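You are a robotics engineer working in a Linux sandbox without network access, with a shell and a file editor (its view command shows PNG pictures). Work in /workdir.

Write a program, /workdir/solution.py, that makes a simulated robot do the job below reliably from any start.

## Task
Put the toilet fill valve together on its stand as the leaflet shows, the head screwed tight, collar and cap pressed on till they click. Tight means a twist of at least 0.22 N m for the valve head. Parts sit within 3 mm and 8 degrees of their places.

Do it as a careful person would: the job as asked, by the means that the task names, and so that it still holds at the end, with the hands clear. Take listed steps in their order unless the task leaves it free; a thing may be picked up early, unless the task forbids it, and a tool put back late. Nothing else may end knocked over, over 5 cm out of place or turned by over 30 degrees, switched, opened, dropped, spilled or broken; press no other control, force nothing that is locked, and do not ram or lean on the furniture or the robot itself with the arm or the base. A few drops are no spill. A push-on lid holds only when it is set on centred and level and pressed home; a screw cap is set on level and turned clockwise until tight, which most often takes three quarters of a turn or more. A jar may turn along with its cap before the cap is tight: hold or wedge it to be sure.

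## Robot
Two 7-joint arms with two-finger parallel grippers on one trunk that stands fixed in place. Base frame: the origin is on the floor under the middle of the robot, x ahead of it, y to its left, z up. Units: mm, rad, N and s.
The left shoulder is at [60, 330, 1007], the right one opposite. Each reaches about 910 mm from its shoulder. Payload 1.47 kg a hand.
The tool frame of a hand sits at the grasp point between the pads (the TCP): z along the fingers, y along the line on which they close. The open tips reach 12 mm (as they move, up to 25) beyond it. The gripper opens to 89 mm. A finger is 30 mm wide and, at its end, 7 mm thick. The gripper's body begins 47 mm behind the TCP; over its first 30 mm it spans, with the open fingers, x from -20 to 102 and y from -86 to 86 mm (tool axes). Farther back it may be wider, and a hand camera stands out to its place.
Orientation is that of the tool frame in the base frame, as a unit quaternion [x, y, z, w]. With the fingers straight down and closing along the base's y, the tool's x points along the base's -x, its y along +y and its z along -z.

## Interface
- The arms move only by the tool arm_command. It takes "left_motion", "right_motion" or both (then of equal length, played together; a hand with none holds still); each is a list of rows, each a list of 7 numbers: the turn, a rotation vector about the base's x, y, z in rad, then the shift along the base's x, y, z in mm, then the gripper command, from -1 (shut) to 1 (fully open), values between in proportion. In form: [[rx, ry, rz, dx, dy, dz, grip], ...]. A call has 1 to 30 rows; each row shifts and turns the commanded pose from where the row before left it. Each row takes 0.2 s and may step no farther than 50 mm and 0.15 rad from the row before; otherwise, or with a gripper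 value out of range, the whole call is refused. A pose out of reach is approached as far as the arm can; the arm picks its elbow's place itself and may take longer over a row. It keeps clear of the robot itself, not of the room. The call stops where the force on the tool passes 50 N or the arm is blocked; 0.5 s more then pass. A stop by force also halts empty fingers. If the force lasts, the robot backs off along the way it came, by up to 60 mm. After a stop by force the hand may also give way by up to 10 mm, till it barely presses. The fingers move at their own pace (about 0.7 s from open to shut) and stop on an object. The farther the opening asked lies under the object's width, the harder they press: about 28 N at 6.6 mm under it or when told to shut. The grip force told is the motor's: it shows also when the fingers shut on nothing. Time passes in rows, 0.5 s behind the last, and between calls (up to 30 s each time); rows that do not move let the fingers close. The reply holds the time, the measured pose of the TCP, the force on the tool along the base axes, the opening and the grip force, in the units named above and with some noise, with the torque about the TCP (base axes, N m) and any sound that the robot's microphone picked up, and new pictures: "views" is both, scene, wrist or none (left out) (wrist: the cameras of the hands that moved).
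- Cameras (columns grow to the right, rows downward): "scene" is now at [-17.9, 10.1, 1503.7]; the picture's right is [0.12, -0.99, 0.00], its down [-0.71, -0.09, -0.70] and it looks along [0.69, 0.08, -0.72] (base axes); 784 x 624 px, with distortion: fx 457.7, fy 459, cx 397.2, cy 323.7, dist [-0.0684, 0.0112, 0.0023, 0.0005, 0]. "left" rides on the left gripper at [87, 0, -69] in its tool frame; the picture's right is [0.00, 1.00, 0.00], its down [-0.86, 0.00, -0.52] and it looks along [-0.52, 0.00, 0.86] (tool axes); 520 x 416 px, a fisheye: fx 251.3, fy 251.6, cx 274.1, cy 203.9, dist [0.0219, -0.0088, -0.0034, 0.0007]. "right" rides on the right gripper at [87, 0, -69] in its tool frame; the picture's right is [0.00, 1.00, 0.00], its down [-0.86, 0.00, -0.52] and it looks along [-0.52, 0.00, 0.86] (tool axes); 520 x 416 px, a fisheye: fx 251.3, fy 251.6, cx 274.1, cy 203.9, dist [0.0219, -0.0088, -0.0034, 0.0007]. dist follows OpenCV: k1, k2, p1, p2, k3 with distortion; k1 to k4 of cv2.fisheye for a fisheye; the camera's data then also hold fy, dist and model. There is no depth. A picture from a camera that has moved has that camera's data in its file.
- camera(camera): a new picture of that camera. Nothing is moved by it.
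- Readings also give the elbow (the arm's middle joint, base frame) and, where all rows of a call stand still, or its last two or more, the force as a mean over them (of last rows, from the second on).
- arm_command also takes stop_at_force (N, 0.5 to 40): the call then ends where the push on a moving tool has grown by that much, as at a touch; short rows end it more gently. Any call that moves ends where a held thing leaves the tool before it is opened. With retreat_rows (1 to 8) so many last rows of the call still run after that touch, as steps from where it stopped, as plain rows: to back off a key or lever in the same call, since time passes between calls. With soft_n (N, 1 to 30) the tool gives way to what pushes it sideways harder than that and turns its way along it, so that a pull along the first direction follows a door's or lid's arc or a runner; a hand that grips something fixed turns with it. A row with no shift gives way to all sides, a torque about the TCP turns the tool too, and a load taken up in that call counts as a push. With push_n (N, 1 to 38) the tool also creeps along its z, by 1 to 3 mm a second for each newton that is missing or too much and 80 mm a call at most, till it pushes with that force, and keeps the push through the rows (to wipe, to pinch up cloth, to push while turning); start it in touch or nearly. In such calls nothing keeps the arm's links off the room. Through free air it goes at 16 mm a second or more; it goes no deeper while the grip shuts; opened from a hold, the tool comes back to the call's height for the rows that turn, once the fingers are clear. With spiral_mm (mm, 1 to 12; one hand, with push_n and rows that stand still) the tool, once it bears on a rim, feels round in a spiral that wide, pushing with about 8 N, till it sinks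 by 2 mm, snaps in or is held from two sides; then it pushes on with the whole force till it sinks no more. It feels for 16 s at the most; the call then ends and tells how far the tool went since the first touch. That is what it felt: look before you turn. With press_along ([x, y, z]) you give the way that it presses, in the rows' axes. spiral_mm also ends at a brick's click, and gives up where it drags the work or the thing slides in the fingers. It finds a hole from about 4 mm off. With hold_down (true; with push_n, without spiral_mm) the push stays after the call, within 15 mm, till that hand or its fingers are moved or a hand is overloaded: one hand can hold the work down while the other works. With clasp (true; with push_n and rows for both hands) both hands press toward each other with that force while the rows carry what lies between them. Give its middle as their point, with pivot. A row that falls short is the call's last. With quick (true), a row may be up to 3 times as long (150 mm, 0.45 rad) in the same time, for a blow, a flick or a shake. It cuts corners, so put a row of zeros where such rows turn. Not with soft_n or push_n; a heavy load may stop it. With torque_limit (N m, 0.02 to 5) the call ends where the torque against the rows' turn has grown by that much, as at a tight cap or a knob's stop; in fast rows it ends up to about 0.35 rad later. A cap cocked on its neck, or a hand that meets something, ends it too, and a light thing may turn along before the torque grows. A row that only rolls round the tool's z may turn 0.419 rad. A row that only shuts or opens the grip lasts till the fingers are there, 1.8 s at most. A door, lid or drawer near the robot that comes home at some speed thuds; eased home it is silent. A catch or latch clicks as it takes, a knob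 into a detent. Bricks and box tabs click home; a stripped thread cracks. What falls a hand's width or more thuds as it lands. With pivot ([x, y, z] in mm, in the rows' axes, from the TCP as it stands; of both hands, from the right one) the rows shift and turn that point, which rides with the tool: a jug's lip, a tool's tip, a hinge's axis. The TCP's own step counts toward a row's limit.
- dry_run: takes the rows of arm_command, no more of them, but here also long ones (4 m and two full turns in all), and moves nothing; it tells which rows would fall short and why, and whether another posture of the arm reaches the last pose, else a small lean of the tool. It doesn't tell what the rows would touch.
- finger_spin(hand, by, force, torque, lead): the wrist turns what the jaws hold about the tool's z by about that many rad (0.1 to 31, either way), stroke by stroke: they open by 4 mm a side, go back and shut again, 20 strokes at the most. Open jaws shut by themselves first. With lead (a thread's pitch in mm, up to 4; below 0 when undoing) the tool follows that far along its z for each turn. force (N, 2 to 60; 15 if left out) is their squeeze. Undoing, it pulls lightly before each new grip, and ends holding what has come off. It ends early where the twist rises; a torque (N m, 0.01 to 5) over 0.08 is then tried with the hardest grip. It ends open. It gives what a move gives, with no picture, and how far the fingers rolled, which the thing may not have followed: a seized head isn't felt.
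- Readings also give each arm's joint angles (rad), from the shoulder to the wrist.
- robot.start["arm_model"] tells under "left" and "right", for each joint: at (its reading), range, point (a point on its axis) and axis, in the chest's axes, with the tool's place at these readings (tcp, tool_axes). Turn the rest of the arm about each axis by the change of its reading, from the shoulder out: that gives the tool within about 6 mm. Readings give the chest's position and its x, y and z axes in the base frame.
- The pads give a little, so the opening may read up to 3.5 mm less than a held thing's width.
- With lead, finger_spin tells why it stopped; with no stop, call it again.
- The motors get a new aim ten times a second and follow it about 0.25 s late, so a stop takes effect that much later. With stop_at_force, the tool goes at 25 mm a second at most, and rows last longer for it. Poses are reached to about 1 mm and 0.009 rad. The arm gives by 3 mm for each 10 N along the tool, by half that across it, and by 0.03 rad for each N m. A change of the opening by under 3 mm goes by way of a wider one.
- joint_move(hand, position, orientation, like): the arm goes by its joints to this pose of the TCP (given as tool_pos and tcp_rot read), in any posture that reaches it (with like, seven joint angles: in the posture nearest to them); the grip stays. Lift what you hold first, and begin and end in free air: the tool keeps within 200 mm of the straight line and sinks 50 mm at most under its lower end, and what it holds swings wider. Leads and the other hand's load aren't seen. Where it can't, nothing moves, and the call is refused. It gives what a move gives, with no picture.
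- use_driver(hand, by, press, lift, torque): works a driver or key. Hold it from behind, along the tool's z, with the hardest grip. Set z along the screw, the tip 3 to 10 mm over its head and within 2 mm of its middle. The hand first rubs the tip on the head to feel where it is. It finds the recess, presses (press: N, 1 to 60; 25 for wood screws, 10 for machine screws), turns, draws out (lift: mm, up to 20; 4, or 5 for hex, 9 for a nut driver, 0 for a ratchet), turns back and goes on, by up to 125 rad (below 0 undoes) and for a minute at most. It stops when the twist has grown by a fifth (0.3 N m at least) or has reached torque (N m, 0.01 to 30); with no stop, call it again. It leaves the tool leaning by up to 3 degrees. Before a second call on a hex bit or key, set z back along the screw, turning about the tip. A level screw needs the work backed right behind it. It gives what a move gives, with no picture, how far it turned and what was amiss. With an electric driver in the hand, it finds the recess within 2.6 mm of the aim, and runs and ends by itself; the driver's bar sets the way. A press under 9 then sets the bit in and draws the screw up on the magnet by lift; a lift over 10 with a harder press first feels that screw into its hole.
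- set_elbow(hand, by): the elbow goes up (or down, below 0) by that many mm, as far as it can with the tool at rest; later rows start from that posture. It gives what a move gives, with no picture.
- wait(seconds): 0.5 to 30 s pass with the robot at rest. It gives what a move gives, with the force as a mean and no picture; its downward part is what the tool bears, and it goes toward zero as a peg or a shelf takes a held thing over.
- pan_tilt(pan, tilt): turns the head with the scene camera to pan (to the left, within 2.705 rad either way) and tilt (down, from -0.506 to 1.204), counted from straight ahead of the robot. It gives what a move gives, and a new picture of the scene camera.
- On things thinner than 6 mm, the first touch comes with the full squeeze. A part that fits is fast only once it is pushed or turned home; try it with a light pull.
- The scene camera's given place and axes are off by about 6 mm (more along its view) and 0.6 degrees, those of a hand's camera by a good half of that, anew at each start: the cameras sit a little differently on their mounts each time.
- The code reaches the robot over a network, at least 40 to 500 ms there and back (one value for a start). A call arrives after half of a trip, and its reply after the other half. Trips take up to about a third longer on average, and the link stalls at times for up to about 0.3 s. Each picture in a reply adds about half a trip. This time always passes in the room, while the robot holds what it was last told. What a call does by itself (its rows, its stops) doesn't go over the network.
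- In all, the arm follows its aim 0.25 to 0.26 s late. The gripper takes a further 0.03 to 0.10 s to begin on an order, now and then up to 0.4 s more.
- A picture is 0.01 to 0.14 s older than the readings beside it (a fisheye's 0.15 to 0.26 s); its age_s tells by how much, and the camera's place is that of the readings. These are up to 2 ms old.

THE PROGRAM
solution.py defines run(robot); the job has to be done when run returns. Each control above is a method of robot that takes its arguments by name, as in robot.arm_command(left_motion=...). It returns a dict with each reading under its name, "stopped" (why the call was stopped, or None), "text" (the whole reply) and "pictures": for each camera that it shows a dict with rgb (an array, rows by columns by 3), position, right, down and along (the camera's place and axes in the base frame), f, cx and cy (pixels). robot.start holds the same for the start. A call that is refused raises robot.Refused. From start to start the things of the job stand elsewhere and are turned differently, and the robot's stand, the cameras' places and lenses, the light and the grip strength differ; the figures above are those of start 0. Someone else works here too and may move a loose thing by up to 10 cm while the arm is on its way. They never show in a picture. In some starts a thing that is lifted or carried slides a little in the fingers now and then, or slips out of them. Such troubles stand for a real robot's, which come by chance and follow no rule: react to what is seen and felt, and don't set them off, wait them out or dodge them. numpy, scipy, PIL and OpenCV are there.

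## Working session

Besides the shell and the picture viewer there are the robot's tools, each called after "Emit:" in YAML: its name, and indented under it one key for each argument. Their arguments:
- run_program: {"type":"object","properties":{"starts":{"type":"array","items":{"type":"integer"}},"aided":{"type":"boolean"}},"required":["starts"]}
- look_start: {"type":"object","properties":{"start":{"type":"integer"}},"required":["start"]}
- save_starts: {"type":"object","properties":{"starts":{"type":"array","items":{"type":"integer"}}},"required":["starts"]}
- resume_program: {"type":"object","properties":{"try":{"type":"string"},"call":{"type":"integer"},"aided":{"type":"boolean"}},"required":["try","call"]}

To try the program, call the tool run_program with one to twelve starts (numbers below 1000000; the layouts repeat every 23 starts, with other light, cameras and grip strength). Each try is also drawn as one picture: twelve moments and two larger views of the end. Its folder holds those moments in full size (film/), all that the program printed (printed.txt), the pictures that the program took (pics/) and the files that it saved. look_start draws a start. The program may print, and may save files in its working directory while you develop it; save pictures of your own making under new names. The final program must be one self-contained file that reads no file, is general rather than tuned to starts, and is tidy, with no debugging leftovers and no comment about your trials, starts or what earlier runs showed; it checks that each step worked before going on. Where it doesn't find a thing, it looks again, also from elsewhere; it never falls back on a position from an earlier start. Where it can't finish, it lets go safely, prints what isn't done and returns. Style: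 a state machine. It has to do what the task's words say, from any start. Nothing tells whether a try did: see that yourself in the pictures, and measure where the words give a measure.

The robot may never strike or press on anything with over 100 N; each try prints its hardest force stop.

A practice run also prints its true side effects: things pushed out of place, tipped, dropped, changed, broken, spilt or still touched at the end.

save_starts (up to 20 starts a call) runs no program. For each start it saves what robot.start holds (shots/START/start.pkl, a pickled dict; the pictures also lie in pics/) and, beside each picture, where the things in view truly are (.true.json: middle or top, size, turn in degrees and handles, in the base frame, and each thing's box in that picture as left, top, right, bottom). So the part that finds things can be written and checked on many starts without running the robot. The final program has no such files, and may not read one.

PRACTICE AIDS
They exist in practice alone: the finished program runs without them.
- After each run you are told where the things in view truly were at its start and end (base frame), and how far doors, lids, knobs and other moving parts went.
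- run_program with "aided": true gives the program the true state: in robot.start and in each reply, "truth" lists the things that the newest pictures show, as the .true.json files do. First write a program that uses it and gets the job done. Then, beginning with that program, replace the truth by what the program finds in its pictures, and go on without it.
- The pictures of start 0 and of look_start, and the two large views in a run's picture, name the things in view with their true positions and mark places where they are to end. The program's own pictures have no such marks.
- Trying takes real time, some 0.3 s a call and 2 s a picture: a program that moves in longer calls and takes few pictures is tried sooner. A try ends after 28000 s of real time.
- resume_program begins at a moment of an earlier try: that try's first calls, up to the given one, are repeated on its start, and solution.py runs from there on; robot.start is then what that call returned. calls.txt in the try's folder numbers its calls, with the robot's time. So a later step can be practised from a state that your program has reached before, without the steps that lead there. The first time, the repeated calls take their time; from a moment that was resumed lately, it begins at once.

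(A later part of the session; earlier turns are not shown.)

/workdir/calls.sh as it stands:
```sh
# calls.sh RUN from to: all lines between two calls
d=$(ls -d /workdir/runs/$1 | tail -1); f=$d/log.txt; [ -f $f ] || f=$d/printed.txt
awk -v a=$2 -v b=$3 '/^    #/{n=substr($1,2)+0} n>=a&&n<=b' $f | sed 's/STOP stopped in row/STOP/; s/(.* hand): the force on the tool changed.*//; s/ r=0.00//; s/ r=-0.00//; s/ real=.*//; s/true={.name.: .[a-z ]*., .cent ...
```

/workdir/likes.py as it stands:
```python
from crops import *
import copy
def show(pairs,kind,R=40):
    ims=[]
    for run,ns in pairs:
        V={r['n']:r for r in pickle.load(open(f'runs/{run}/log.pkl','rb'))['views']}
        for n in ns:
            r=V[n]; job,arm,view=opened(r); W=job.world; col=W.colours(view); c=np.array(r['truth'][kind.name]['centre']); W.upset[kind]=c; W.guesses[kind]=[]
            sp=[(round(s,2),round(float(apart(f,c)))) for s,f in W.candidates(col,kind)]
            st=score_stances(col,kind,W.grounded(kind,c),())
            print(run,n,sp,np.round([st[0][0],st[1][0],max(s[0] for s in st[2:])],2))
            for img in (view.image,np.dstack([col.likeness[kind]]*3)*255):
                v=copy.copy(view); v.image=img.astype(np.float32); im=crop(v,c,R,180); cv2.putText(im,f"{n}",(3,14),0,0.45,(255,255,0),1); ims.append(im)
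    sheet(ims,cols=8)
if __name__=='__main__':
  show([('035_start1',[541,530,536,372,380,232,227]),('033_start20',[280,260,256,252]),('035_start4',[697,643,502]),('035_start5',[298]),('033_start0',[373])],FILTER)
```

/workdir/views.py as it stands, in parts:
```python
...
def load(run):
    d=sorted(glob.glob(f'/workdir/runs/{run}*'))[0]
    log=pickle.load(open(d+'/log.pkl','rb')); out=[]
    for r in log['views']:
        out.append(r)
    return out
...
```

```bash
cd /workdir; export OMP_NUM_THREADS=1; cat > t.py <<'E'
import pickle,glob,numpy as np
from valve import *
np.set_printoptions(precision=2,suppress=True,linewidth=220)
for d in sorted(glob.glob('shots/*'),key=lambda s:int(s.split('/')[1])):
    s=pickle.load(open(d+'/start.pkl','rb')); n=int(d.split('/')[1])
    if n<23 and n!=11: continue
    print(n,n%23,'pan',s['head pan, tilt'][0],*[f"{a[0]} {np.array(s[a+'_joint angles'])} e={np.array(s[a+'_elbow']).round()} p={np.array(s[a+'_tool_pos']).round()}" for a in('left','right')])
E
python3 t.py; grep -n shots fake.py plantest.py upset2.py likes.py | head
```

```text
11 11 pan 0.044 l [ 0.93 -0.17 -0.41  1.95 -0.07  1.35 -2.6 ] e=[  74.  342. 1306.] p=[ 445.  128. 1056.] r [ 1.49 -0.42 -0.88  2.04 -0.33  1.39 -2.43] e=[  91. -421. 1289.] p=[ 433. -164. 1052.]
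57 11 pan -0.197 l [ 1.23 -0.41 -0.72  2.17 -0.28  1.29 -2.52] e=[  65.  419. 1290.] p=[ 424.  186. 1022.] r [ 1.98 -0.7  -1.52  1.69 -0.7   1.51 -2.62] e=[ 184. -480. 1232.] p=[ 573. -315. 1025.]
69 0 pan 0.019 l [ 1.35 -0.61 -0.77  2.11 -0.41  1.5  -2.43] e=[  70.  472. 1270.] p=[ 407.  219. 1069.] r [ 0.83 -0.34 -0.19  2.07 -0.07  1.41 -2.48] e=[  36. -375. 1300.] p=[ 374. -116. 1075.]
70 1 pan 0.03 l [ 0.93 -0.16 -0.4   1.95 -0.07  1.34 -2.6 ] e=[  80.  344. 1303.] p=[ 445.  127. 1054.] r [ 1.35 -0.65 -0.75  2.08 -0.43  1.57 -2.43] e=[  65. -484. 1261.] p=[ 400. -232. 1087.]
71 2 pan 0.127 l [ 0.91 -0.36 -0.26  2.05 -0.09  1.44 -2.46] e=[  36.  380. 1301.] p=[ 373.  120. 1085.] r [ 0.63 -0.24 -0.41  2.13 -0.1   1.23 -2.88] e=[  54. -360. 1307.] p=[ 466. -257. 1014.]
72 3 pan -0.084 l [-0.4   0.13 -0.23  1.74  0.03  1.28  2.5 ] e=[ 138.  378. 1290.] p=[ 482.  628. 1019.] r [ 0.82 -0.52 -0.43  2.17 -0.21  1.45 -2.68] e=[   5. -420. 1286.] p=[ 393. -244. 1073.]
73 4 pan -0.127 l [ 0.95 -0.36 -0.48  2.05 -0.16  1.41 -2.62] e=[  44.  393. 1297.] p=[ 421.  192. 1071.] r [ 0.69 -0.33 -0.28  2.11 -0.09  1.35 -2.69] e=[  35. -369. 1299.] p=[ 421. -192. 1054.]
74 5 pan -0.047 l [ 0.68 -0.29 -0.26  2.13 -0.07  1.29 -2.68] e=[  41.  360. 1302.] p=[ 427.  179. 1035.] r [ 0.94 -0.48 -0.53  2.22 -0.24  1.35 -2.62] e=[  27. -422. 1289.] p=[ 405. -225. 1039.]
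75 6 pan -0.047 l [ 0.69 -0.24 -0.24  2.1  -0.06  1.28 -2.67] e=[  56.  355. 1301.] p=[ 434.  162. 1033.] r [ 1.1  -0.56 -0.43  2.09 -0.22  1.57 -2.41] e=[  28. -439. 1282.] p=[ 350. -174. 1108.]
76 7 pan 0.002 l [ 0.74 -0.37 -0.34  2.14 -0.12  1.35 -2.69] e=[  24.  382. 1299.] p=[ 415.  204. 1051.] r [ 0.83 -0.34 -0.19  2.08 -0.07  1.39 -2.48] e=[  34. -372. 1300.] p=[ 375. -114. 1068.]
77 8 pan 0.024 l [ 0.91 -0.34 -0.25  2.01 -0.08  1.46 -2.46] e=[  42.  374. 1299.] p=[ 375.  114. 1092.] r [ 0.53 -0.34 -0.26  2.11 -0.09  1.37 -2.84] e=[  22. -367. 1301.] p=[ 434. -248. 1059.]
78 9 pan -0.038 l [ 0.65 -0.26 -0.21  2.14 -0.06  1.25 -2.68] e=[  49.  356. 1302.] p=[ 431.  169. 1024.] r [ 0.61 -0.34 -0.22  2.03 -0.07  1.45 -2.72] e=[  27. -368. 1301.] p=[ 417. -201. 1089.]
79 10 pan -0.002 l [ 0.68 -0.25 -0.25  2.18 -0.07  1.2  -2.68] e=[  53.  355. 1305.] p=[ 431.  168. 1004.] r [ 0.35 -0.42 -0.05  2.25 -0.02  1.31 -2.84] e=[  -6. -360. 1298.] p=[ 402. -230. 1034.]
80 11 pan -0.012 l [ 1.21 -0.36 -0.79  2.04 -0.26  1.37 -2.63] e=[  70.  407. 1294.] p=[ 453.  216. 1052.] r [-1.05  0.64  1.49  1.67 -0.65  1.44 -2.63] e=[ 195. -461. 1238.] p=[ 586. -292. 1010.]
81 12 pan -0.096 l [ 0.74 -0.23 -0.07  1.9  -0.02  1.48 -2.47] e=[  51.  343. 1304.] p=[ 383.   82. 1102.] r [ 1.41 -0.51 -0.84  2.13 -0.38  1.38 -2.43] e=[  81. -450. 1280.] p=[ 422. -191. 1039.]
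82 13 pan 0.005 l [ 0.89 -0.3  -0.22  1.99 -0.07  1.45 -2.46] e=[  46.  369. 1300.] p=[ 378.  103. 1090.] r [ 1.43 -0.47 -0.86  2.14 -0.36  1.34 -2.44] e=[  90. -436. 1284.] p=[ 427. -180. 1028.]
83 14 pan -0.562 l [ 0.61  0.23  0.15  1.63 -0.04  1.29 -2.38] e=[ 152.  261. 1280.] p=[ 461.  -36. 1014.] r [-1.15 -0.58  0.49  2.09  0.26  1.58  2.41] e=[  35. -209. 1279.] p=[ 356. -472. 1109.]
84 15 pan 0.035 l [ 1.19 -0.5  -0.66  2.07 -0.3   1.48 -2.53] e=[  53.  437. 1282.] p=[ 411.  213. 1081.] r [ 0.97 -0.18 -0.45  1.96 -0.08  1.34 -2.6 ] e=[  74. -350. 1301.] p=[ 444. -131. 1055.]
85 16 pan 0.129 l [ 1.06 -0.48 -0.4   2.07 -0.18  1.51 -2.42] e=[  33.  420. 1290.] p=[ 361.  153. 1099.] r [ 1.1  -0.54 -0.44  2.12 -0.22  1.51 -2.4 ] e=[  32. -438. 1282.] p=[ 355. -166. 1093.]
86 17 pan -0.026 l [ 0.7  -0.18 -0.22  2.1  -0.04  1.22 -2.65] e=[  67.  338. 1303.] p=[ 441.  142. 1013.] r [ 1.42 -0.51 -0.81  2.01 -0.36  1.5  -2.44] e=[  80. -445. 1278.] p=[ 421. -193. 1083.]
87 18 pan 0.056 l [ 0.94 -0.38 -0.28  2.04 -0.1   1.46 -2.46] e=[  36.  389. 1298.] p=[ 371.  126. 1091.] r [ 0.87 -0.29 -0.4   2.09 -0.12  1.32 -2.63] e=[  52. -372. 1303.] p=[ 429. -173. 1046.]
fake.py:8:        s.rng=np.random.default_rng(seed); st=pickle.load(open(f'shots/{layout}/start.pkl','rb')); s.start=st
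plantest.py:7:    st=pickle.load(open(f'shots/{s}/start.pkl','rb')); T=layouts.layout(s)
```

```bash
cd /workdir; grep -B2 -A3 REFUSED runs/*/log.txt | cut -c1-210 | sed 's/ F=\[[^]]*\] Tz=[^ ]*//' | tail -120
```

```text
runs/035_start19/log.txt-    #111 210 l a d=[   0.    -0.  -147.1] r=0.00 p=[597.4, -224.6, 860.9] w=54.4 6  
--
runs/035_start19/log.txt-== set_down [float cup] call 135 t=258 real=255 cpu=42
runs/035_start19/log.txt-    #136 260 r a d=[ 0.   0.  26.2] r=0.00 p=[610.0, -233.3, 855.3] w=54.8  
runs/035_start19/log.txt:   REFUSED joint_move it found no way there; nothing moved
runs/035_start19/log.txt-    #138 263 r a d=[  0.   0. 150.] r=0.00 p=[610.4, -232.5, 1005.3] w=54.8  
runs/035_start19/log.txt-    #139 268 r a d=[-14.5   2.9   0. ] r=-2.08 p=[595.2, -232.9, 1006.1] w=54.8  
runs/035_start19/log.txt-    #140 275 r a d=[   0.    -0.  -148.4] r=0.00 p=[595.1, -231.4, 859.1] w=54.8 6  
--
runs/035_start19/log.txt-== set_down [inlet filter] call 225 t=441 real=464 cpu=71
runs/035_start19/log.txt-    #226 442 r a d=[ 0.   0.  42.4] r=0.00 p=[552.4, -327.1, 859.0] w=21.9  
runs/035_start19/log.txt:   REFUSED joint_move it found no way there; nothing moved
runs/035_start19/log.txt-    #228 445 r a d=[  0.   0. 150.] r=0.00 p=[552.7, -326.7, 1008.7] w=21.9  
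runs/035_start19/log.txt-    #229 449 r a d=[17.8 -1.8 -0. ] r=1.57 p=[571.4, -328.6, 1007.7] w=21.9  
runs/035_start19/log.txt-    #230 456 r a d=[  -0.   -0. -147.] r=0.00 p=[570.8, -328.3, 861.1] w=21.9 6  
--
runs/035_start19/log.txt-== set_down [inlet filter] call 282 t=574 real=633 cpu=105
runs/035_start19/log.txt-    #283 577 r a d=[ 0.   0.  98.7] r=0.00 p=[573.3, -326.7, 916.2] w=20.8  
runs/035_start19/log.txt:   REFUSED joint_move it found no way there; nothing moved
runs/035_start19/log.txt-    #285 579 r a d=[ 0.  0. 90.] r=0.00 p=[573.8, -325.0, 1006.2] w=20.8  
runs/035_start19/log.txt-    #286 582 r a d=[-21.5   2.2   0. ] r=0.12 p=[551.7, -322.9, 1005.0] w=20.8  
runs/035_start19/log.txt-    #287 589 r a d=[  -0.    -0.  -147.6] r=0.00 p=[551.1, -324.0, 860.0] w=20.8 6  
--
runs/035_start19/log.txt-== choose [valve head] call 447 t=894 real=988 cpu=163
runs/035_start19/log.txt-== search [valve head] call 447 t=894 real=988 cpu=163
runs/035_start19/log.txt:   REFUSED joint_move it found no way there; nothing moved
runs/035_start19/log.txt-    #449 907 r a d=[  0.   0. 303.] r=0.00 p=[470.3, -419.1, 1256.6] w=88.9  
runs/035_start19/log.txt-    #450 910 r a d=[-107.8 -202.4    0. ] r=-0.54 p=[362.0, -622.4, 1255.7] w=88.9  
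runs/035_start19/log.txt-   observe stand:2.0/1 washer:2.0/2 collar:2.0/1 cup:2.0/1 filter:2.0/0 head:0.6/9 seal:2.0/0 cap:2.0/4 holder:2.0/2
--
runs/035_start19/log.txt-== set_down [valve head] call 484 t=1023 real=1241 cpu=226
runs/035_start19/log.txt-    #485 1024 r a d=[ 0.   0.  35.7] r=0.00 p=[457.8, -623.4, 856.9] w=34.2  
runs/035_start19/log.txt:   REFUSED joint_move it found no way there; nothing moved
runs/035_start19/log.txt-    #487 1028 r a d=[  0.   0. 150.] r=0.00 p=[457.4, -623.7, 1007.2] w=34.2  
runs/035_start19/log.txt-    #488 1030 r a d=[-14.   78.2   0. ] r=1.09 p=[443.1, -544.8, 1007.5] w=34.2  
runs/035_start19/log.txt-    #489 1037 r a d=[   0.     0.  -148.7] r=0.00 p=[443.9, -545.8, 857.1] w=34.2 6  
--
runs/035_start19/log.txt-== set_down [valve head] call 514 t=1095 real=1347 cpu=243
runs/035_start19/log.txt-    #515 1096 r a d=[ 0.   0.  59.4] r=0.00 p=[469.6, -553.0, 886.9] w=46.3  
runs/035_start19/log.txt:   REFUSED joint_move it found no way there; nothing moved
runs/035_start19/log.txt-    #517 1099 r a d=[  0.   0. 120.] r=0.00 p=[469.3, -553.2, 1007.4] w=46.3  
runs/035_start19/log.txt-    #518 1103 r a d=[-12.5   7.2  -0. ] r=1.23 p=[456.3, -544.9, 1005.7] w=46.3  
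runs/035_start19/log.txt-    #519 1110 r a d=[  -0.    -0.  -149.4] r=0.00 p=[456.4, -544.2, 856.5] w=46.3 6  
--
runs/035_start19/log.txt-== set_down [cone washer] call 956 t=1982 real=2434 cpu=448
runs/035_start19/log.txt-    #957 1984 l a d=[ 0.  0. 73.] r=0.00 p=[551.2, -306.9, 886.5] w=43.7  
runs/035_start19/log.txt:   REFUSED joint_move it found no way there; nothing moved
runs/035_start19/log.txt-    #959 1986 l a d=[  0.   0. 120.] r=0.00 p=[551.6, -307.3, 1005.9] w=43.7  
runs/035_start19/log.txt-    #960 1992 l a d=[-19.5  18.3   0. ] r=-1.43 p=[533.5, -288.0, 1005.4] w=43.7  
runs/035_start19/log.txt-    #961 1998 l a d=[  -0.    -0.  -147.7] r=0.00 p=[532.3, -288.7, 858.6] w=43.7 6  
--
runs/035_start4/log.txt-== choose [inlet filter] call 590 t=1045 real=1255 cpu=246
runs/035_start4/log.txt-== search [inlet filter] call 590 t=1045 real=1255 cpu=246
runs/035_start4/log.txt:   REFUSED joint_move it found no way there; nothing moved
runs/035_start4/log.txt-    #592 1057 r a d=[  0.   0. 287.] r=0.00 p=[630.1, -152.1, 1257.0] w=88.9  
runs/035_start4/log.txt-    #593 1061 r a d=[-158.8 -262.    -0. ] r=-0.49 p=[471.7, -415.4, 1255.7] w=88.9  
runs/035_start4/log.txt-   observe stand:2.0/0 washer:2.0/1 cup:2.0/3 filter:0.1/6 head:2.0/1 seal:2.0/0 cap:2.0/1 holder:2.0/4
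--
runs/035_start4/log.txt-== set_down [float cup] call 713 t=1365 real=1754 cpu=370
runs/035_start4/log.txt-    #714 1367 l a d=[ 0.   0.  28.3] r=0.00 p=[597.8, -186.7, 857.4] w=53.7  
runs/035_start4/log.txt:   REFUSED joint_move it found no way there; nothing moved
runs/035_start4/log.txt-    #716 1370 l a d=[  0.   0. 150.] r=0.00 p=[597.9, -186.7, 1007.0] w=53.7  
runs/035_start4/log.txt-    #717 1375 l a d=[-8.4  2.4  0. ] r=-1.63 p=[589.4, -184.0, 1006.2] w=53.7  
runs/035_start4/log.txt-    #718 1381 l a d=[   0.     0.  -148.9] r=0.00 p=[589.0, -184.7, 855.9] w=53.7 6  
--
runs/035_start5/log.txt-== set_down [valve seal] call 99 t=175 real=179 cpu=32
runs/035_start5/log.txt-    #100 177 r a d=[ 0.   0.  80.2] r=0.00 p=[610.7, -79.5, 919.0] w=4.5  
runs/035_start5/log.txt:   REFUSED joint_move it found no way there; nothing moved
runs/035_start5/log.txt-    #102 179 r a d=[ 0.  0. 90.] r=0.00 p=[610.5, -80.2, 1010.8] w=3.9  
runs/035_start5/log.txt-    #103 185 r a d=[ 59.3 -69.1   0. ] r=-2.01 p=[669.9, -149.8, 1009.2] w=3.9  
runs/035_start5/log.txt-    #104 192 r a d=[   0.     0.  -147.7] r=0.00 p=[670.0, -150.4, 862.9] w=3.9 6  
--
runs/035_start5/log.txt-== set_down [lock collar] call 501 t=949 real=1234 cpu=271
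runs/035_start5/log.txt-    #502 951 l a d=[  0.    0.  100.9] r=0.00 p=[646.4, 81.8, 919.6] w=40.0  
runs/035_start5/log.txt:   REFUSED joint_move it found no way there; nothing moved
runs/035_start5/log.txt-    #504 954 l a d=[ 0.  0. 90.] r=0.00 p=[647.8, 79.3, 1008.5] w=40.0  
runs/035_start5/log.txt-    #505 958 l a d=[-68.9 114.5   0. ] r=-1.58 p=[578.7, 195.7, 1009.3] w=40.0  
runs/035_start5/log.txt-    #506 965 l a d=[   0.   -0. -149.] r=0.00 p=[579.9, 196.5, 859.2] w=40.0 6  
--
runs/035_start5/log.txt-== set_down [lock collar] call 556 t=1095 real=1465 cpu=321
runs/035_start5/log.txt-    #557 1096 l a d=[ 0.   0.  74.7] r=0.00 p=[579.5, 195.5, 890.5] w=38.9  
runs/035_start5/log.txt:   REFUSED joint_move it found no way there; nothing moved
runs/035_start5/log.txt-    #559 1099 l a d=[  0.   0. 120.] r=0.00 p=[579.2, 196.2, 1009.7] w=38.9  
runs/035_start5/log.txt-    #560 1104 l a d=[  2.9 -16.6  -0. ] r=-1.66 p=[582.6, 178.2, 1010.8] w=38.9  
runs/035_start5/log.txt-    #561 1111 l a d=[  -0.     0.  -149.8] r=0.00 p=[581.3, 177.5, 859.3] w=38.9 6  
--
runs/035_start7/log.txt-== set_down [valve seal] call 245 t=443 real=474 cpu=78
runs/035_start7/log.txt-    #246 445 r a d=[ 0.   0.  98.5] r=0.00 p=[647.4, -12.0, 918.5] w=27.5  
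runs/035_start7/log.txt:   REFUSED joint_move it found no way there; nothing moved
runs/035_start7/log.txt-    #248 447 r a d=[  0.   0. 150.] r=0.00 p=[645.3, -11.9, 944.9] w=27.5  
runs/035_start7/log.txt-    #249 451 r a d=[  2.7 -26.6   0. ] r=0.94 p=[647.9, -38.2, 945.9] w=27.5  
runs/035_start7/log.txt-    #250 457 r a d=[   0.   -0. -149.] r=0.00 p=[647.0, -38.8, 796.1] w=27.5 6  
--
runs/035_start9/log.txt-== set_down [float cup] call 106 t=173 real=177 cpu=29
runs/035_start9/log.txt-    #107 176 l a d=[  0.    0.  176.2] r=0.00 p=[666.1, 178.3, 1007.6] w=54.9  
runs/035_start9/log.txt:   REFUSED joint_move it found no way there; nothing moved
runs/035_start9/log.txt-    #109 177 l a d=[0. 0. 0.] r=0.00 p=[666.4, 178.5, 1007.9] w=54.9  
runs/035_start9/log.txt-    #110 182 l a d=[-50.5   0.5   0. ] r=1.60 p=[615.6, 180.2, 1008.4] w=54.9  
runs/035_start9/log.txt-    #111 185 l a d=[  -0.    -0.  -148.4] r=0.00 p=[617.2, 181.3, 943.8] w=54.9 6  
--
runs/035_start9/log.txt-    #928 1822 r a d=[ 0.  0. 50.] r=0.00 p=[762.5, -173.2, 821.0] w=27.2  
runs/035_start9/log.txt-== set_down [valve seal] call 928 t=1822 real=2663 cpu=565
runs/035_start9/log.txt:   REFUSED joint_move it found no way there; nothing moved
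runs/035_start9/log.txt-    #930 1824 r a d=[  0.    0.  186.9] r=0.00 p=[762.2, -172.5, 960.8] w=27.2  
runs/035_start9/log.txt-    #931 1830 r a d=[-51.  100.8  -0. ] r=-2.07 p=[710.7, -72.6, 959.5] w=27.2  
runs/035_start9/log.txt-    #932 1836 r a d=[  -0.     0.  -146.1] r=0.00 p=[711.6, -72.4, 814.4] w=27.2 6  
--
runs/037_start55/log.txt-    #418 744 l a d=[ 0.   0.  40.4] r=0.00 p=[547.5, -265.4, 858.9] w=47.8  
runs/037_start55/log.txt-    #419 745 l a d=[-29.6   4.9   0. ] r=0.00 p=[518.4, -260.9, 859.5] w=47.8  
runs/037_start55/log.txt:   REFUSED joint_move it found no way there; nothing moved
runs/037_start55/log.txt-    #421 748 l a d=[  0.   0. 150.] r=0.00 p=[517.4, -261.1, 1009.8] w=47.8  
runs/037_start55/log.txt-    #422 751 l a d=[33.3 92.2  0. ] r=-1.42 p=[534.3, -216.4, 1008.9] w=47.8  
runs/037_start55/log.txt-Setback: the left arm was stopped: out of reach.
--
runs/037_start65/log.txt-== next_part [valve cap] call 434 t=699 real=751 cpu=60
runs/037_start65/log.txt-== finish [] call 434 t=699 real=751 cpu=60
runs/037_start65/log.txt:   REFUSED joint_move it found no way there; nothing moved
runs/037_start65/log.txt-    #436 704 r a d=[  0.    0.  281.5] r=0.00 p=[491.9, -424.7, 1256.3] w=61.6  
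runs/037_start65/log.txt-    #437 708 r a d=[-128.3 -196.1    0. ] r=-0.54 p=[362.5, -620.8, 1256.0] w=61.6  
runs/037_start65/log.txt-The fill valve is put together.
```

```bash
cd /workdir; for s in 61 65 58; do echo "#### $s"; grep -n 'truth\] moved\|Setback' runs/037_start$s/log.txt | cut -c1-200; done; a=$(grep '^== grip_head' runs/037_start61/log.txt | head -1 | sed 's/.*call \([0-9]*\).*/\1/'); sh calls.sh 037_start61 $a $((a+75)) 200 | grep -v locate
```

```text
#### 61
337:      [truth] moved cone washer [633.0, 169.0, 932.0] -> [654.0, 73.0, 767.0] tilt 0
411:      [truth] moved lock collar [633.0, 165.0, 933.0] -> [654.0, 73.0, 783.0] tilt 0
611:      [truth] moved valve stand [654.0, 73.0, 822.0] -> [657.0, 69.0, 822.0] tilt 0
612:      [truth] moved cone washer [654.0, 73.0, 767.0] -> [657.0, 70.0, 767.0] tilt 0
613:      [truth] moved lock collar [654.0, 73.0, 783.0] -> [657.0, 69.0, 783.0] tilt 0
627:      [truth] moved valve stand [657.0, 69.0, 822.0] -> [661.0, 68.0, 822.0] tilt 0
628:      [truth] moved cone washer [657.0, 70.0, 767.0] -> [661.0, 68.0, 767.0] tilt 0
629:      [truth] moved lock collar [657.0, 69.0, 783.0] -> [661.0, 68.0, 783.0] tilt 0
668:      [truth] moved valve stand [667.0, 67.0, 822.0] -> [669.0, 63.0, 822.0] tilt 0
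669:      [truth] moved cone washer [667.0, 68.0, 767.0] -> [670.0, 64.0, 767.0] tilt 0
670:      [truth] moved lock collar [667.0, 67.0, 783.0] -> [669.0, 63.0, 783.0] tilt 0
#### 65
295:      [truth] moved cone washer [528.0, -356.0, 931.0] -> [570.0, -443.0, 767.0] tilt 0
341:Setback: the right arm was stopped: stopped in row 5 (right hand): the held thing left the tool; the commanded pose is now the measured one.
431:      [truth] moved lock collar [527.0, -359.0, 932.0] -> [571.0, -443.0, 783.0] tilt 0
628:      [truth] moved valve stand [571.0, -443.0, 822.0] -> [576.0, -445.0, 822.0] tilt 0
629:      [truth] moved cone washer [571.0, -443.0, 767.0] -> [576.0, -445.0, 767.0] tilt 0
630:      [truth] moved lock collar [571.0, -443.0, 783.0] -> [576.0, -445.0, 783.0] tilt 0
644:      [truth] moved valve stand [576.0, -445.0, 822.0] -> [581.0, -447.0, 822.0] tilt 0
645:      [truth] moved cone washer [576.0, -445.0, 767.0] -> [580.0, -447.0, 767.0] tilt 0
646:      [truth] moved lock collar [576.0, -445.0, 783.0] -> [581.0, -447.0, 783.0] tilt 0
673:      [truth] moved valve stand [585.0, -447.0, 822.0] -> [588.0, -450.0, 822.0] tilt 0
674:      [truth] moved cone washer [584.0, -447.0, 767.0] -> [588.0, -449.0, 767.0] tilt 0
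675:      [truth] moved lock collar [585.0, -447.0, 783.0] -> [588.0, -450.0, 783.0] tilt 0
749:      [truth] moved cone washer [594.0, -449.0, 767.0] -> [598.0, -448.0, 767.0] tilt 0
#### 58
316:      [truth] moved cone washer [635.0, -246.0, 932.0] -> [671.0, -154.0, 767.0] tilt 0
358:Setback: the right arm was stopped: stopped in row 11 (right hand): the held thing left the tool; the commanded pose is now the measured one.
368:      [truth] moved lock collar [712.0, -8.0, 748.0] -> [770.0, -261.0, 748.0] tilt 0
437:      [truth] moved lock collar [635.0, -247.0, 931.0] -> [670.0, -154.0, 783.0] tilt 0
608:Setback: the valve head does not go on.
618:      [truth] moved valve stand [670.0, -154.0, 822.0] -> [668.0, -160.0, 822.0] tilt 0
619:      [truth] moved cone washer [671.0, -154.0, 767.0] -> [668.0, -160.0, 767.0] tilt 0
620:      [truth] moved lock collar [670.0, -154.0, 783.0] -> [668.0, -160.0, 783.0] tilt 0
 #227 363 r j d=[0 0 0] p=[475.4, -264.5, 1256.3] F=[-0.8, -0.9, 0.1] Tz=-0.01 w=59.9 [0.168, -0.543, -0.007, 1.95, -0.003, 1.138, 0.005]
 #228 366 l j d=[0 0 0] p=[652.7, 72.8, 973.3] F=[0.3, -0.6, -0.6] Tz=0.01 w=68.0 [0.398, 0.651, 0.017, 1.108, -0.007, 1.382, 0.003]
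 #229 368 l a d=[0. 0. 0.] p=[652.8, 72.5, 973.5] F=[0.23, -0.05, -0.08] Tz=0.01 w=60.2 
 #230 370 l a d=[0. 0. 0.] r=1.50 p=[652.2, 72.5, 973.9] F=[0.3, 0.8, -0.5] Tz=-0.02 w=60.2 
== screw [valve head] call 230 t=370
 #231 372 l w d=[0 0 0] p=[652.3, 72.8, 974.1] F=[0.09, -0.14, -0.11] Tz=0.0 w=60.2 
 height_on_stand valve head 157.58896634406477 stand err=[-0.2 -2. -1. ] tilt=0 true=[654.0, 73.0, 915.0] tilt 0
 #233 373 l a d=[ 1. -1.6 0. ] p=[653.4, 71.5, 974.1] F=[1.0, 0.5, 0.8] Tz=0.0 w=60.2 
 #234 376 l a d=[ 0. 0. -45.4] p=[653.1, 70.6, 927.7] F=[0.0, -0.2, -0.2] Tz=-0.03 w=60.2 4 
 #235 378 l a d=[0. 0. 0.] p=[653.2, 71.1, 928.7] F=[-3.09, 1.54, 0.76] Tz=-0.02 w=45.7 
 #236 379 l a d=[ 0. 0. -7.] p=[653.2, 71.1, 928.7] F=[-5.6, 1.7, 10.6] Tz=0.05 w=45.7 
 #237 385 l a d=[0. 0. 0.] r=-3.00 p=[657.5, 71.1, 927.3] F=[5.7, -0.7, 6.0] Tz=0.05 w=45.7 0.18 
 #238 386 l a d=[3.7 0.1 6.1] p=[657.7, 71.1, 927.3] F=[-0.5, 0.1, 0.5] Tz=0.04 w=45.7 
 #239 387 l a d=[0. 0. 0.] p=[657.7, 71.0, 927.3] F=[-0.55, 0.03, 0.29] Tz=0.01 w=59.7 
 #240 388 l a d=[ 0. 0. 45.] p=[656.5, 70.5, 971.6] F=[1.2, 0.3, -0.4] Tz=0.03 w=59.7 
 #241 394 l a d=[0. 0. 0.] r=3.00 p=[657.2, 72.2, 972.1] F=[0.2, -0.2, 0.5] Tz=0.01 w=59.7 
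== screw [valve head] call 241 t=394
 #242 395 l w d=[0 0 0] p=[657.0, 72.0, 971.9] F=[0.02, 0.2, 0.23] Tz=-0.01 w=59.7 
 [truth] moved valve stand [654.0, 73.0, 822.0] -> [657.0, 69.0, 822.0] tilt 0
 [truth] moved cone washer [654.0, 73.0, 767.0] -> [657.0, 70.0, 767.0] tilt 0
 [truth] moved lock collar [654.0, 73.0, 783.0] -> [657.0, 69.0, 783.0] tilt 0
 height_on_stand valve head 156.77743808788523 stand err=[ 0.3 -1.1 -1. ] tilt=0 true=[657.0, 69.0, 914.0] tilt 0
 #244 396 l a d=[-0.2 -3.2 0. ] p=[657.2, 68.3, 972.3] F=[-0.3, 0.0, -1.0] Tz=0.0 w=59.7 
 #245 399 l a d=[ 0. 0. -44.9] p=[657.3, 67.1, 927.7] F=[-0.6, 0.0, -1.1] Tz=0.04 w=59.7 4 
 #246 400 l a d=[ 0. 0.6 -0.9] p=[657.4, 67.3, 926.8] F=[-0.7, 0.4, -0.6] Tz=0.0 w=59.7 
 #247 402 l a d=[0. 0. 0.] p=[656.6, 67.6, 926.8] F=[-2.79, 1.02, 0.39] Tz=0.0 w=46.4 
 #248 403 l a d=[ 0. 0. -7.] p=[656.4, 67.7, 926.7] F=[-5.1, 1.3, 7.4] Tz=0.04 w=46.4 
 #249 410 l a d=[0. 0. 0.] r=-3.00 p=[660.9, 69.4, 925.8] F=[4.9, -0.9, 4.7] Tz=0.07 w=46.4 0.18 
 #250 410 l a d=[3.5 0.9 6.3] p=[661.2, 69.4, 925.8] F=[-0.5, -0.9, 0.3] Tz=0.04 w=46.4 
 #251 411 l a d=[0. 0. 0.] p=[661.0, 69.2, 926.3] F=[-0.02, -0.09, -0.02] Tz=0.05 w=59.9 
 #252 413 l a d=[ 0. 0. 45.] p=[661.2, 69.0, 970.3] F=[0.0, -0.7, -0.4] Tz=-0.01 w=59.9 
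 #253 418 l a d=[0. 0. 0.] r=3.00 p=[661.4, 69.5, 970.8] F=[-0.8, -0.5, 0.1] Tz=0.01 w=59.9 
== screw [valve head] call 253 t=418
 #254 419 l w d=[0 0 0] p=[661.4, 69.4, 971.1] F=[0.0, -0.02, 0.06] Tz=-0.02 w=59.9 
 [truth] moved valve stand [657.0, 69.0, 822.0] -> [661.0, 68.0, 822.0] tilt 0
 [truth] moved cone washer [657.0, 70.0, 767.0] -> [661.0, 68.0, 767.0] tilt 0
 [truth] moved lock collar [657.0, 69.0, 783.0] -> [661.0, 68.0, 783.0] tilt 0
 height_on_stand valve head 155.82564078722936 stand err=[-0.4 -1.9 -1. ] tilt=0 true=[661.0, 68.0, 913.0] tilt 0
 #256 420 l a d=[-0.3 -3.3 0. ] p=[661.0, 65.8, 970.0] F=[-0.5, 0.6, 1.1] Tz=0.02 w=59.9 
 #257 424 l a d=[ 0. 0. -44.3] p=[660.3, 67.0, 926.7] F=[0.3, 1.2, -0.5] Tz=-0.03 w=59.9 4 
 #258 424 l a d=[ 0.2 -0.6 -0.9] p=[660.3, 65.8, 925.5] F=[-0.3, -0.5, -0.9] Tz=-0.01 w=59.9 
 #259 426 l a d=[0. 0. 0.] p=[659.8, 66.1, 925.7] F=[-0.15, 0.34, 0.33] Tz=-0.03 w=46.5 
 #260 427 l a d=[ 0. 0. -7.] p=[659.8, 66.1, 925.7] F=[-4.2, 1.2, 9.1] Tz=-0.03 w=46.5 
 #261 434 l a d=[0. 0. 0.] r=-3.00 p=[664.0, 68.9, 925.1] F=[5.4, 2.8, 6.3] Tz=0.05 w=46.0 0.18 
 #262 435 l a d=[3.3 3.4 6.5] p=[664.3, 68.9, 925.1] F=[2.4, -1.2, -0.3] Tz=0.03 w=46.0 
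 #263 436 l a d=[0. 0. 0.] p=[664.2, 69.2, 925.9] F=[0.64, 0.18, -0.56] Tz=0.01 w=60.4 
 #264 437 l a d=[ 0. 0. 45.] p=[663.9, 68.9, 970.0] F=[0.4, 0.0, -0.1] Tz=0.01 w=60.4 
 #265 442 l a d=[0. 0. 0.] r=3.00 p=[663.7, 69.0, 971.0] F=[0.2, 0.1, 0.7] Tz=0.02 w=60.4 
== screw [valve head] call 265 t=442
 #266 444 l w d=[0 0 0] p=[663.6, 68.7, 970.5] F=[-0.1, 0.1, -0.01] Tz=0.02 w=60.4 
 height_on_stand valve head 154.84117074248587 stand err=[ 0.3 -1.2 -1. ] tilt=0 true=[664.0, 67.0, 912.0] tilt 0
 #268 445 l a d=[ 0.3 -3.1 0. ] p=[663.4, 66.3, 970.4] F=[0.0, 0.3, -0.3] Tz=0.0 w=60.4 
 #269 448 l a d=[ 0. 0. -44.6] p=[664.5, 65.8, 925.8] F=[-0.1, -0.4, -0.1] Tz=0.01 w=60.4 4 
 #270 449 l a d=[-0.1 -0. -0.9] p=[664.6, 65.8, 925.0] F=[0.7, -0.2, -0.8] Tz=0.0 w=60.4 
 #271 450 l a d=[0. 0. 0.] p=[663.8, 66.5, 924.9] F=[-1.55, 1.5, 0.07] Tz=0.0 w=46.0 
 #272 452 l a d=[ 0. 0. -7.] p=[663.8, 66.5, 924.8] F=[-4.2, 2.9, 7.4] Tz=-0.02 w=46.0 
 #273 458 l a d=[0. 0. 0.] r=-3.00 p=[666.9, 67.9, 923.6] F=[3.4, 2.8, 6.2] Tz=-0.01 w=46.0 0.18 
 #274 459 l a d=[2.7 2.1 6. ] p=[667.0, 68.0, 923.6] F=[3.4, -1.5, -0.9] Tz=0.03 w=46.0 
 #275 460 l a d=[0. 0. 0.] p=[666.0, 68.8, 923.9] F=[0.72, -0.22, -0.26] Tz=0.0 w=59.6 
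 #276 461 l a d=[ 0. 0. 45.] p=[666.7, 68.0, 968.5] F=[-0.2, -1.6, 0.2] Tz=0.03 w=59.6 
 #277 467 l a d=[0. 0. 0.] r=3.00 p=[666.5, 67.9, 968.9] F=[-0.4, -0.3, -1.6] Tz=0.0 w=59.6 
== screw [valve head] call 277 t=467
 #278 468 l w d=[0 0 0] p=[666.6, 68.0, 968.8] F=[-0.05, 0.07, 0.27] Tz=-0.03 w=59.6 
 height_on_stand valve head 153.9541869478119 stand err=[-0.2 -1.5 -1. ] tilt=0 true=[667.0, 67.0, 911.0] tilt 0
 #280 469 l a d=[-0.1 -2.4 0. ] p=[666.8, 65.8, 968.8] F=[0.1, 0.5, -0.1] Tz=0.0 w=59.6 
 #281 472 l a d=[ 0. 0. -44.] p=[666.6, 65.0, 924.2] F=[-1.0, 0.1, 0.4] Tz=-0.02 w=59.6 4 
 #282 474 l a d=[0. 0. 0.] p=[666.2, 65.5, 924.2] F=[-2.47, 0.81, 0.63] Tz=0.0 w=46.2 
 #283 475 l a d=[ 0. 0. -7.] p=[666.3, 65.4, 924.2] F=[-6.0, 1.6, 8.6] Tz=-0.01 w=46.2 
 #284 482 l a d=[0. 0. 0.] r=-3.00 p=[669.1, 65.3, 923.3] F=[5.0, -2.4, 4.4] Tz=0.03 w=46.2 0.18 
 #285 482 l a d=[ 2.3 -0.2 5.7] p=[669.7, 65.1, 923.2] F=[4.1, -2.9, 0.9] Tz=0.05 w=46.2 
 #286 484 l a d=[0. 0. 0.] p=[669.9, 65.0, 923.1] F=[0.43, -0.18, -0.12] Tz=-0.02 w=60.0 
 #287 486 l a d=[ 0. 0. 45.] p=[669.0, 64.3, 968.1] F=[0.5, 0.9, 0.1] Tz=-0.01 w=60.0 
 #288 491 l a d=[0. 0. 0.] r=3.00 p=[669.5, 65.6, 968.7] F=[-0.2, -0.3, -0.4] Tz=0.0 w=60.0 
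== screw [valve head] call 288 t=491
 #289 492 l w d=[0 0 0] p=[669.6, 65.6, 968.7] F=[0.16, 0.0, 0.18] Tz=-0.01 w=60.0 
 [truth] moved valve stand [667.0, 67.0, 822.0] -> [669.0, 63.0, 822.0] tilt 0
 [truth] moved cone washer [667.0, 68.0, 767.0] -> [670.0, 64.0, 767.0] tilt 0
 [truth] moved lock collar [667.0, 67.0, 783.0] -> [669.0, 63.0, 783.0] tilt 0
 height_on_stand valve head 153.0577071304378 stand err=[ 0.5 -1.3 -1. ] tilt=0 true=[669.0, 63.0, 910.0] tilt 0
 #291 493 l a d=[ 0.4 -3.6 0. ] p=[669.8, 62.1, 968.6] F=[-1.1, -0.7, -0.2] Tz=-0.05 w=60.0 
 #292 496 l a d=[ 0. 0. -44.6] p=[669.8, 61.4, 924.2] F=[0.1, -0.9, 0.0] Tz=-0.01 w=60.0 4 
 #293 497 l a d=[-0.2 0.2 -1. ] p=[669.7, 61.3, 922.7] F=[0.2, -0.5, 0.4] Tz=-0.04 w=60.0 
 #294 499 l a d=[0. 0. 0.] p=[668.5, 62.0, 922.8] F=[-2.75, 0.95, 0.65] Tz=-0.01 w=46.1 
 #295 500 l a d=[ 0. 0. -7.] p=[668.5, 62.0, 922.8] F=[-6.0, 2.7, 8.5] Tz=0.01 w=46.1 
 #296 506 l a d=[0. 0. 0.] r=-3.00 p=[672.6, 63.8, 921.7] F=[4.8, -1.0, 6.3] Tz=0.05 w=46.1 0.18 
 #297 507 l a d=[3.4 1.9 6. ] p=[672.8, 63.8, 921.6] F=[2.6, 0.1, 0.4] Tz=0.0 w=46.1 
 #298 508 l a d=[0. 0. 0.] p=[672.6, 63.8, 921.7] F=[0.58, 0.02, -0.19] Tz=0.03 w=59.5 
 #299 510 l a d=[ 0. 0. 45.] p=[673.5, 63.9, 966.9] F=[-0.3, -0.6, -0.5] Tz=0.0 w=59.5 
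 #300 515 l a d=[0. 0. 0.] r=3.00 p=[672.2, 64.2, 967.4] F=[0.1, 0.9, -1.3] Tz=-0.03 w=59.5 
== screw [valve head] call 300 t=515
 #301 516 l w d=[0 0 0] p=[672.4, 63.8, 967.4] F=[0.07, 0.13, 0.03] Tz=0.03 w=59.5 
 height_on_stand valve head 152.11802381153515 stand err=[ 0.3 -1.3 -1. ] tilt=0 true=[672.0, 62.0, 909.0] tilt 0
```

```bash
cd /workdir; export OMP_NUM_THREADS=1; cat > turns.py <<'E'
import pickle,sys,glob,numpy as np
for d in sorted(glob.glob('runs/'+sys.argv[1]+'_*')):
    try: log=pickle.load(open(d+'/log.pkl','rb'))
    except Exception: continue
    out=[];first=None
    for v in log['views']:
        t=v['truth'].get('valve stand')
        if not t: continue
        key=[k for k in t if 'turn' in k or 'yaw' in k][0]
        cur=np.array([*t['centre'][:2],t[key]])
        if first is None: first=last=cur
        if np.abs(cur-last).max()>1.5: out.append(f"{v['state'][:4]}{v['n']}:{(cur-first).astype(int).tolist()}".replace(' ','')); last=cur
    print(d[5:],*out)
E
python3 turns.py 037; sh calls.sh 037_start61 301 322 200 | grep -v locate
```

```text
037_start50 scre239:[3,1,-2] scre274:[4,1,-4] scre286:[6,1,-5] appr310:[8,1,-9]
037_start52 scre288:[2,4,-4] scre300:[4,5,-6] scre323:[5,8,-8] scre334:[6,9,351] appr368:[7,12,347]
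037_start55 scre303:[0,0,360] appr326:[2,0,357]
037_start57
037_start58 set_260:[-2,-6,1]
037_start60
037_start61 scre243:[3,-4,-7] scre255:[7,-5,-14] scre267:[10,-6,-17] scre279:[13,-6,-20] scre290:[15,-10,-27] scre302:[18,-11,-32] appr330:[21,-12,-36]
037_start62 appr362:[0,2,-2]
037_start64
037_start65 scre262:[5,-2,-8] scre274:[10,-4,-15] scre286:[14,-4,-19] scre298:[17,-7,-26] scre311:[21,-7,-27] scre324:[24,-7,-29] appr365:[27,-6,-33]
037_start67 scre293:[0,2,-1] appr334:[0,2,-3]
037_start68
 #301 516 l w d=[0 0 0] p=[672.4, 63.8, 967.4] F=[0.07, 0.13, 0.03] Tz=0.03 w=59.5 
 height_on_stand valve head 152.11802381153515 stand err=[ 0.3 -1.3 -1. ] tilt=0 true=[672.0, 62.0, 909.0] tilt 0
 #303 518 l a d=[-0.3 -3.1 0. ] p=[672.5, 60.3, 967.0] F=[-0.3, -0.2, 0.1] Tz=-0.02 w=59.5 
 #304 520 l a d=[ 0. 0. -43.9] p=[672.4, 60.6, 924.0] F=[0.2, 0.2, -0.4] Tz=0.02 w=59.5 4 
 #305 521 l a d=[-0.1 0.1 -1.6] p=[672.5, 60.6, 922.1] F=[0.3, -0.3, 1.0] Tz=-0.03 w=59.5 
 #306 523 l a d=[0. 0. 0.] p=[671.6, 61.2, 922.0] F=[-0.56, 0.14, 0.22] Tz=0.0 w=46.5 
 #307 524 l a d=[ 0. 0. -7.] p=[671.6, 61.2, 922.0] F=[-3.1, 2.0, 8.5] Tz=0.0 w=46.5 
 #308 528 l a d=[0. 0. 0.] r=-3.00 p=[674.3, 61.9, 921.0] F=[1.5, -1.1, 1.0] Tz=-0.12 w=45.9 0.18 STOP 19 (left hand): the torque grew by the amount asked; th 
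 #309 529 l w d=[0 0 0] p=[674.3, 61.9, 921.0] F=[1.91, -1.51, 0.32] Tz=-0.05 w=45.9 
 #310 530 l a d=[ 0.7 -0.5 -7.8] p=[674.3, 61.9, 921.0] F=[-3.9, 2.1, 9.8] Tz=-0.04 w=45.9 
 #311 531 l w d=[0 0 0] p=[674.3, 61.9, 920.9] F=[-3.68, 1.45, 9.98] Tz=-0.03 w=45.9 
 #312 532 l a d=[-1.3 0.5 0.9] p=[674.2, 61.9, 920.9] F=[0.4, 0.1, 7.6] Tz=-0.02 w=45.9 
 #313 533 l w d=[0 0 0] p=[674.2, 61.9, 920.9] F=[0.1, -0.7, 8.17] Tz=-0.02 w=45.9 
 #314 534 l w d=[0 0 0] p=[674.2, 62.0, 920.9] F=[0.04, -0.85, 7.97] Tz=0.0 w=45.9 
 #315 538 l a d=[0. 0. 0.] r=-0.10 p=[674.3, 62.0, 920.9] F=[0.6, -0.6, 1.1] Tz=-0.02 w=45.9 0.3 STOP 8 (left hand): the torque grew by the amount asked; the 
 #316 539 l w d=[0 0 0] p=[674.3, 62.0, 920.9] F=[0.12, 0.35, 0.42] Tz=-0.05 w=45.9 
 #317 540 l a d=[ 0. 0.1 -7.7] p=[674.3, 62.1, 920.9] F=[-4.5, 1.4, 8.8] Tz=-0.01 w=45.9 
 #318 541 l w d=[0 0 0] p=[674.3, 62.0, 920.9] F=[-4.4, 1.53, 10.09] Tz=0.0 w=45.9 
 #319 542 l a d=[-1.5 0.5 1. ] p=[674.3, 62.0, 920.9] F=[-0.2, 0.4, 8.3] Tz=-0.03 w=45.9 
 #320 543 l w d=[0 0 0] p=[674.3, 62.1, 920.9] F=[-0.78, 0.23, 8.34] Tz=-0.01 w=45.9 
 #321 549 l a d=[0. 0. 0.] r=-0.08 p=[674.0, 62.0, 920.8] F=[2.7, -1.2, 6.1] Tz=0.23 w=45.9 0.42 
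 #322 550 l a d=[ 1.2 -0.7 6.6] p=[674.1, 62.0, 920.8] F=[0.4, -0.4, 1.5] Tz=0.22 w=45.9 
```

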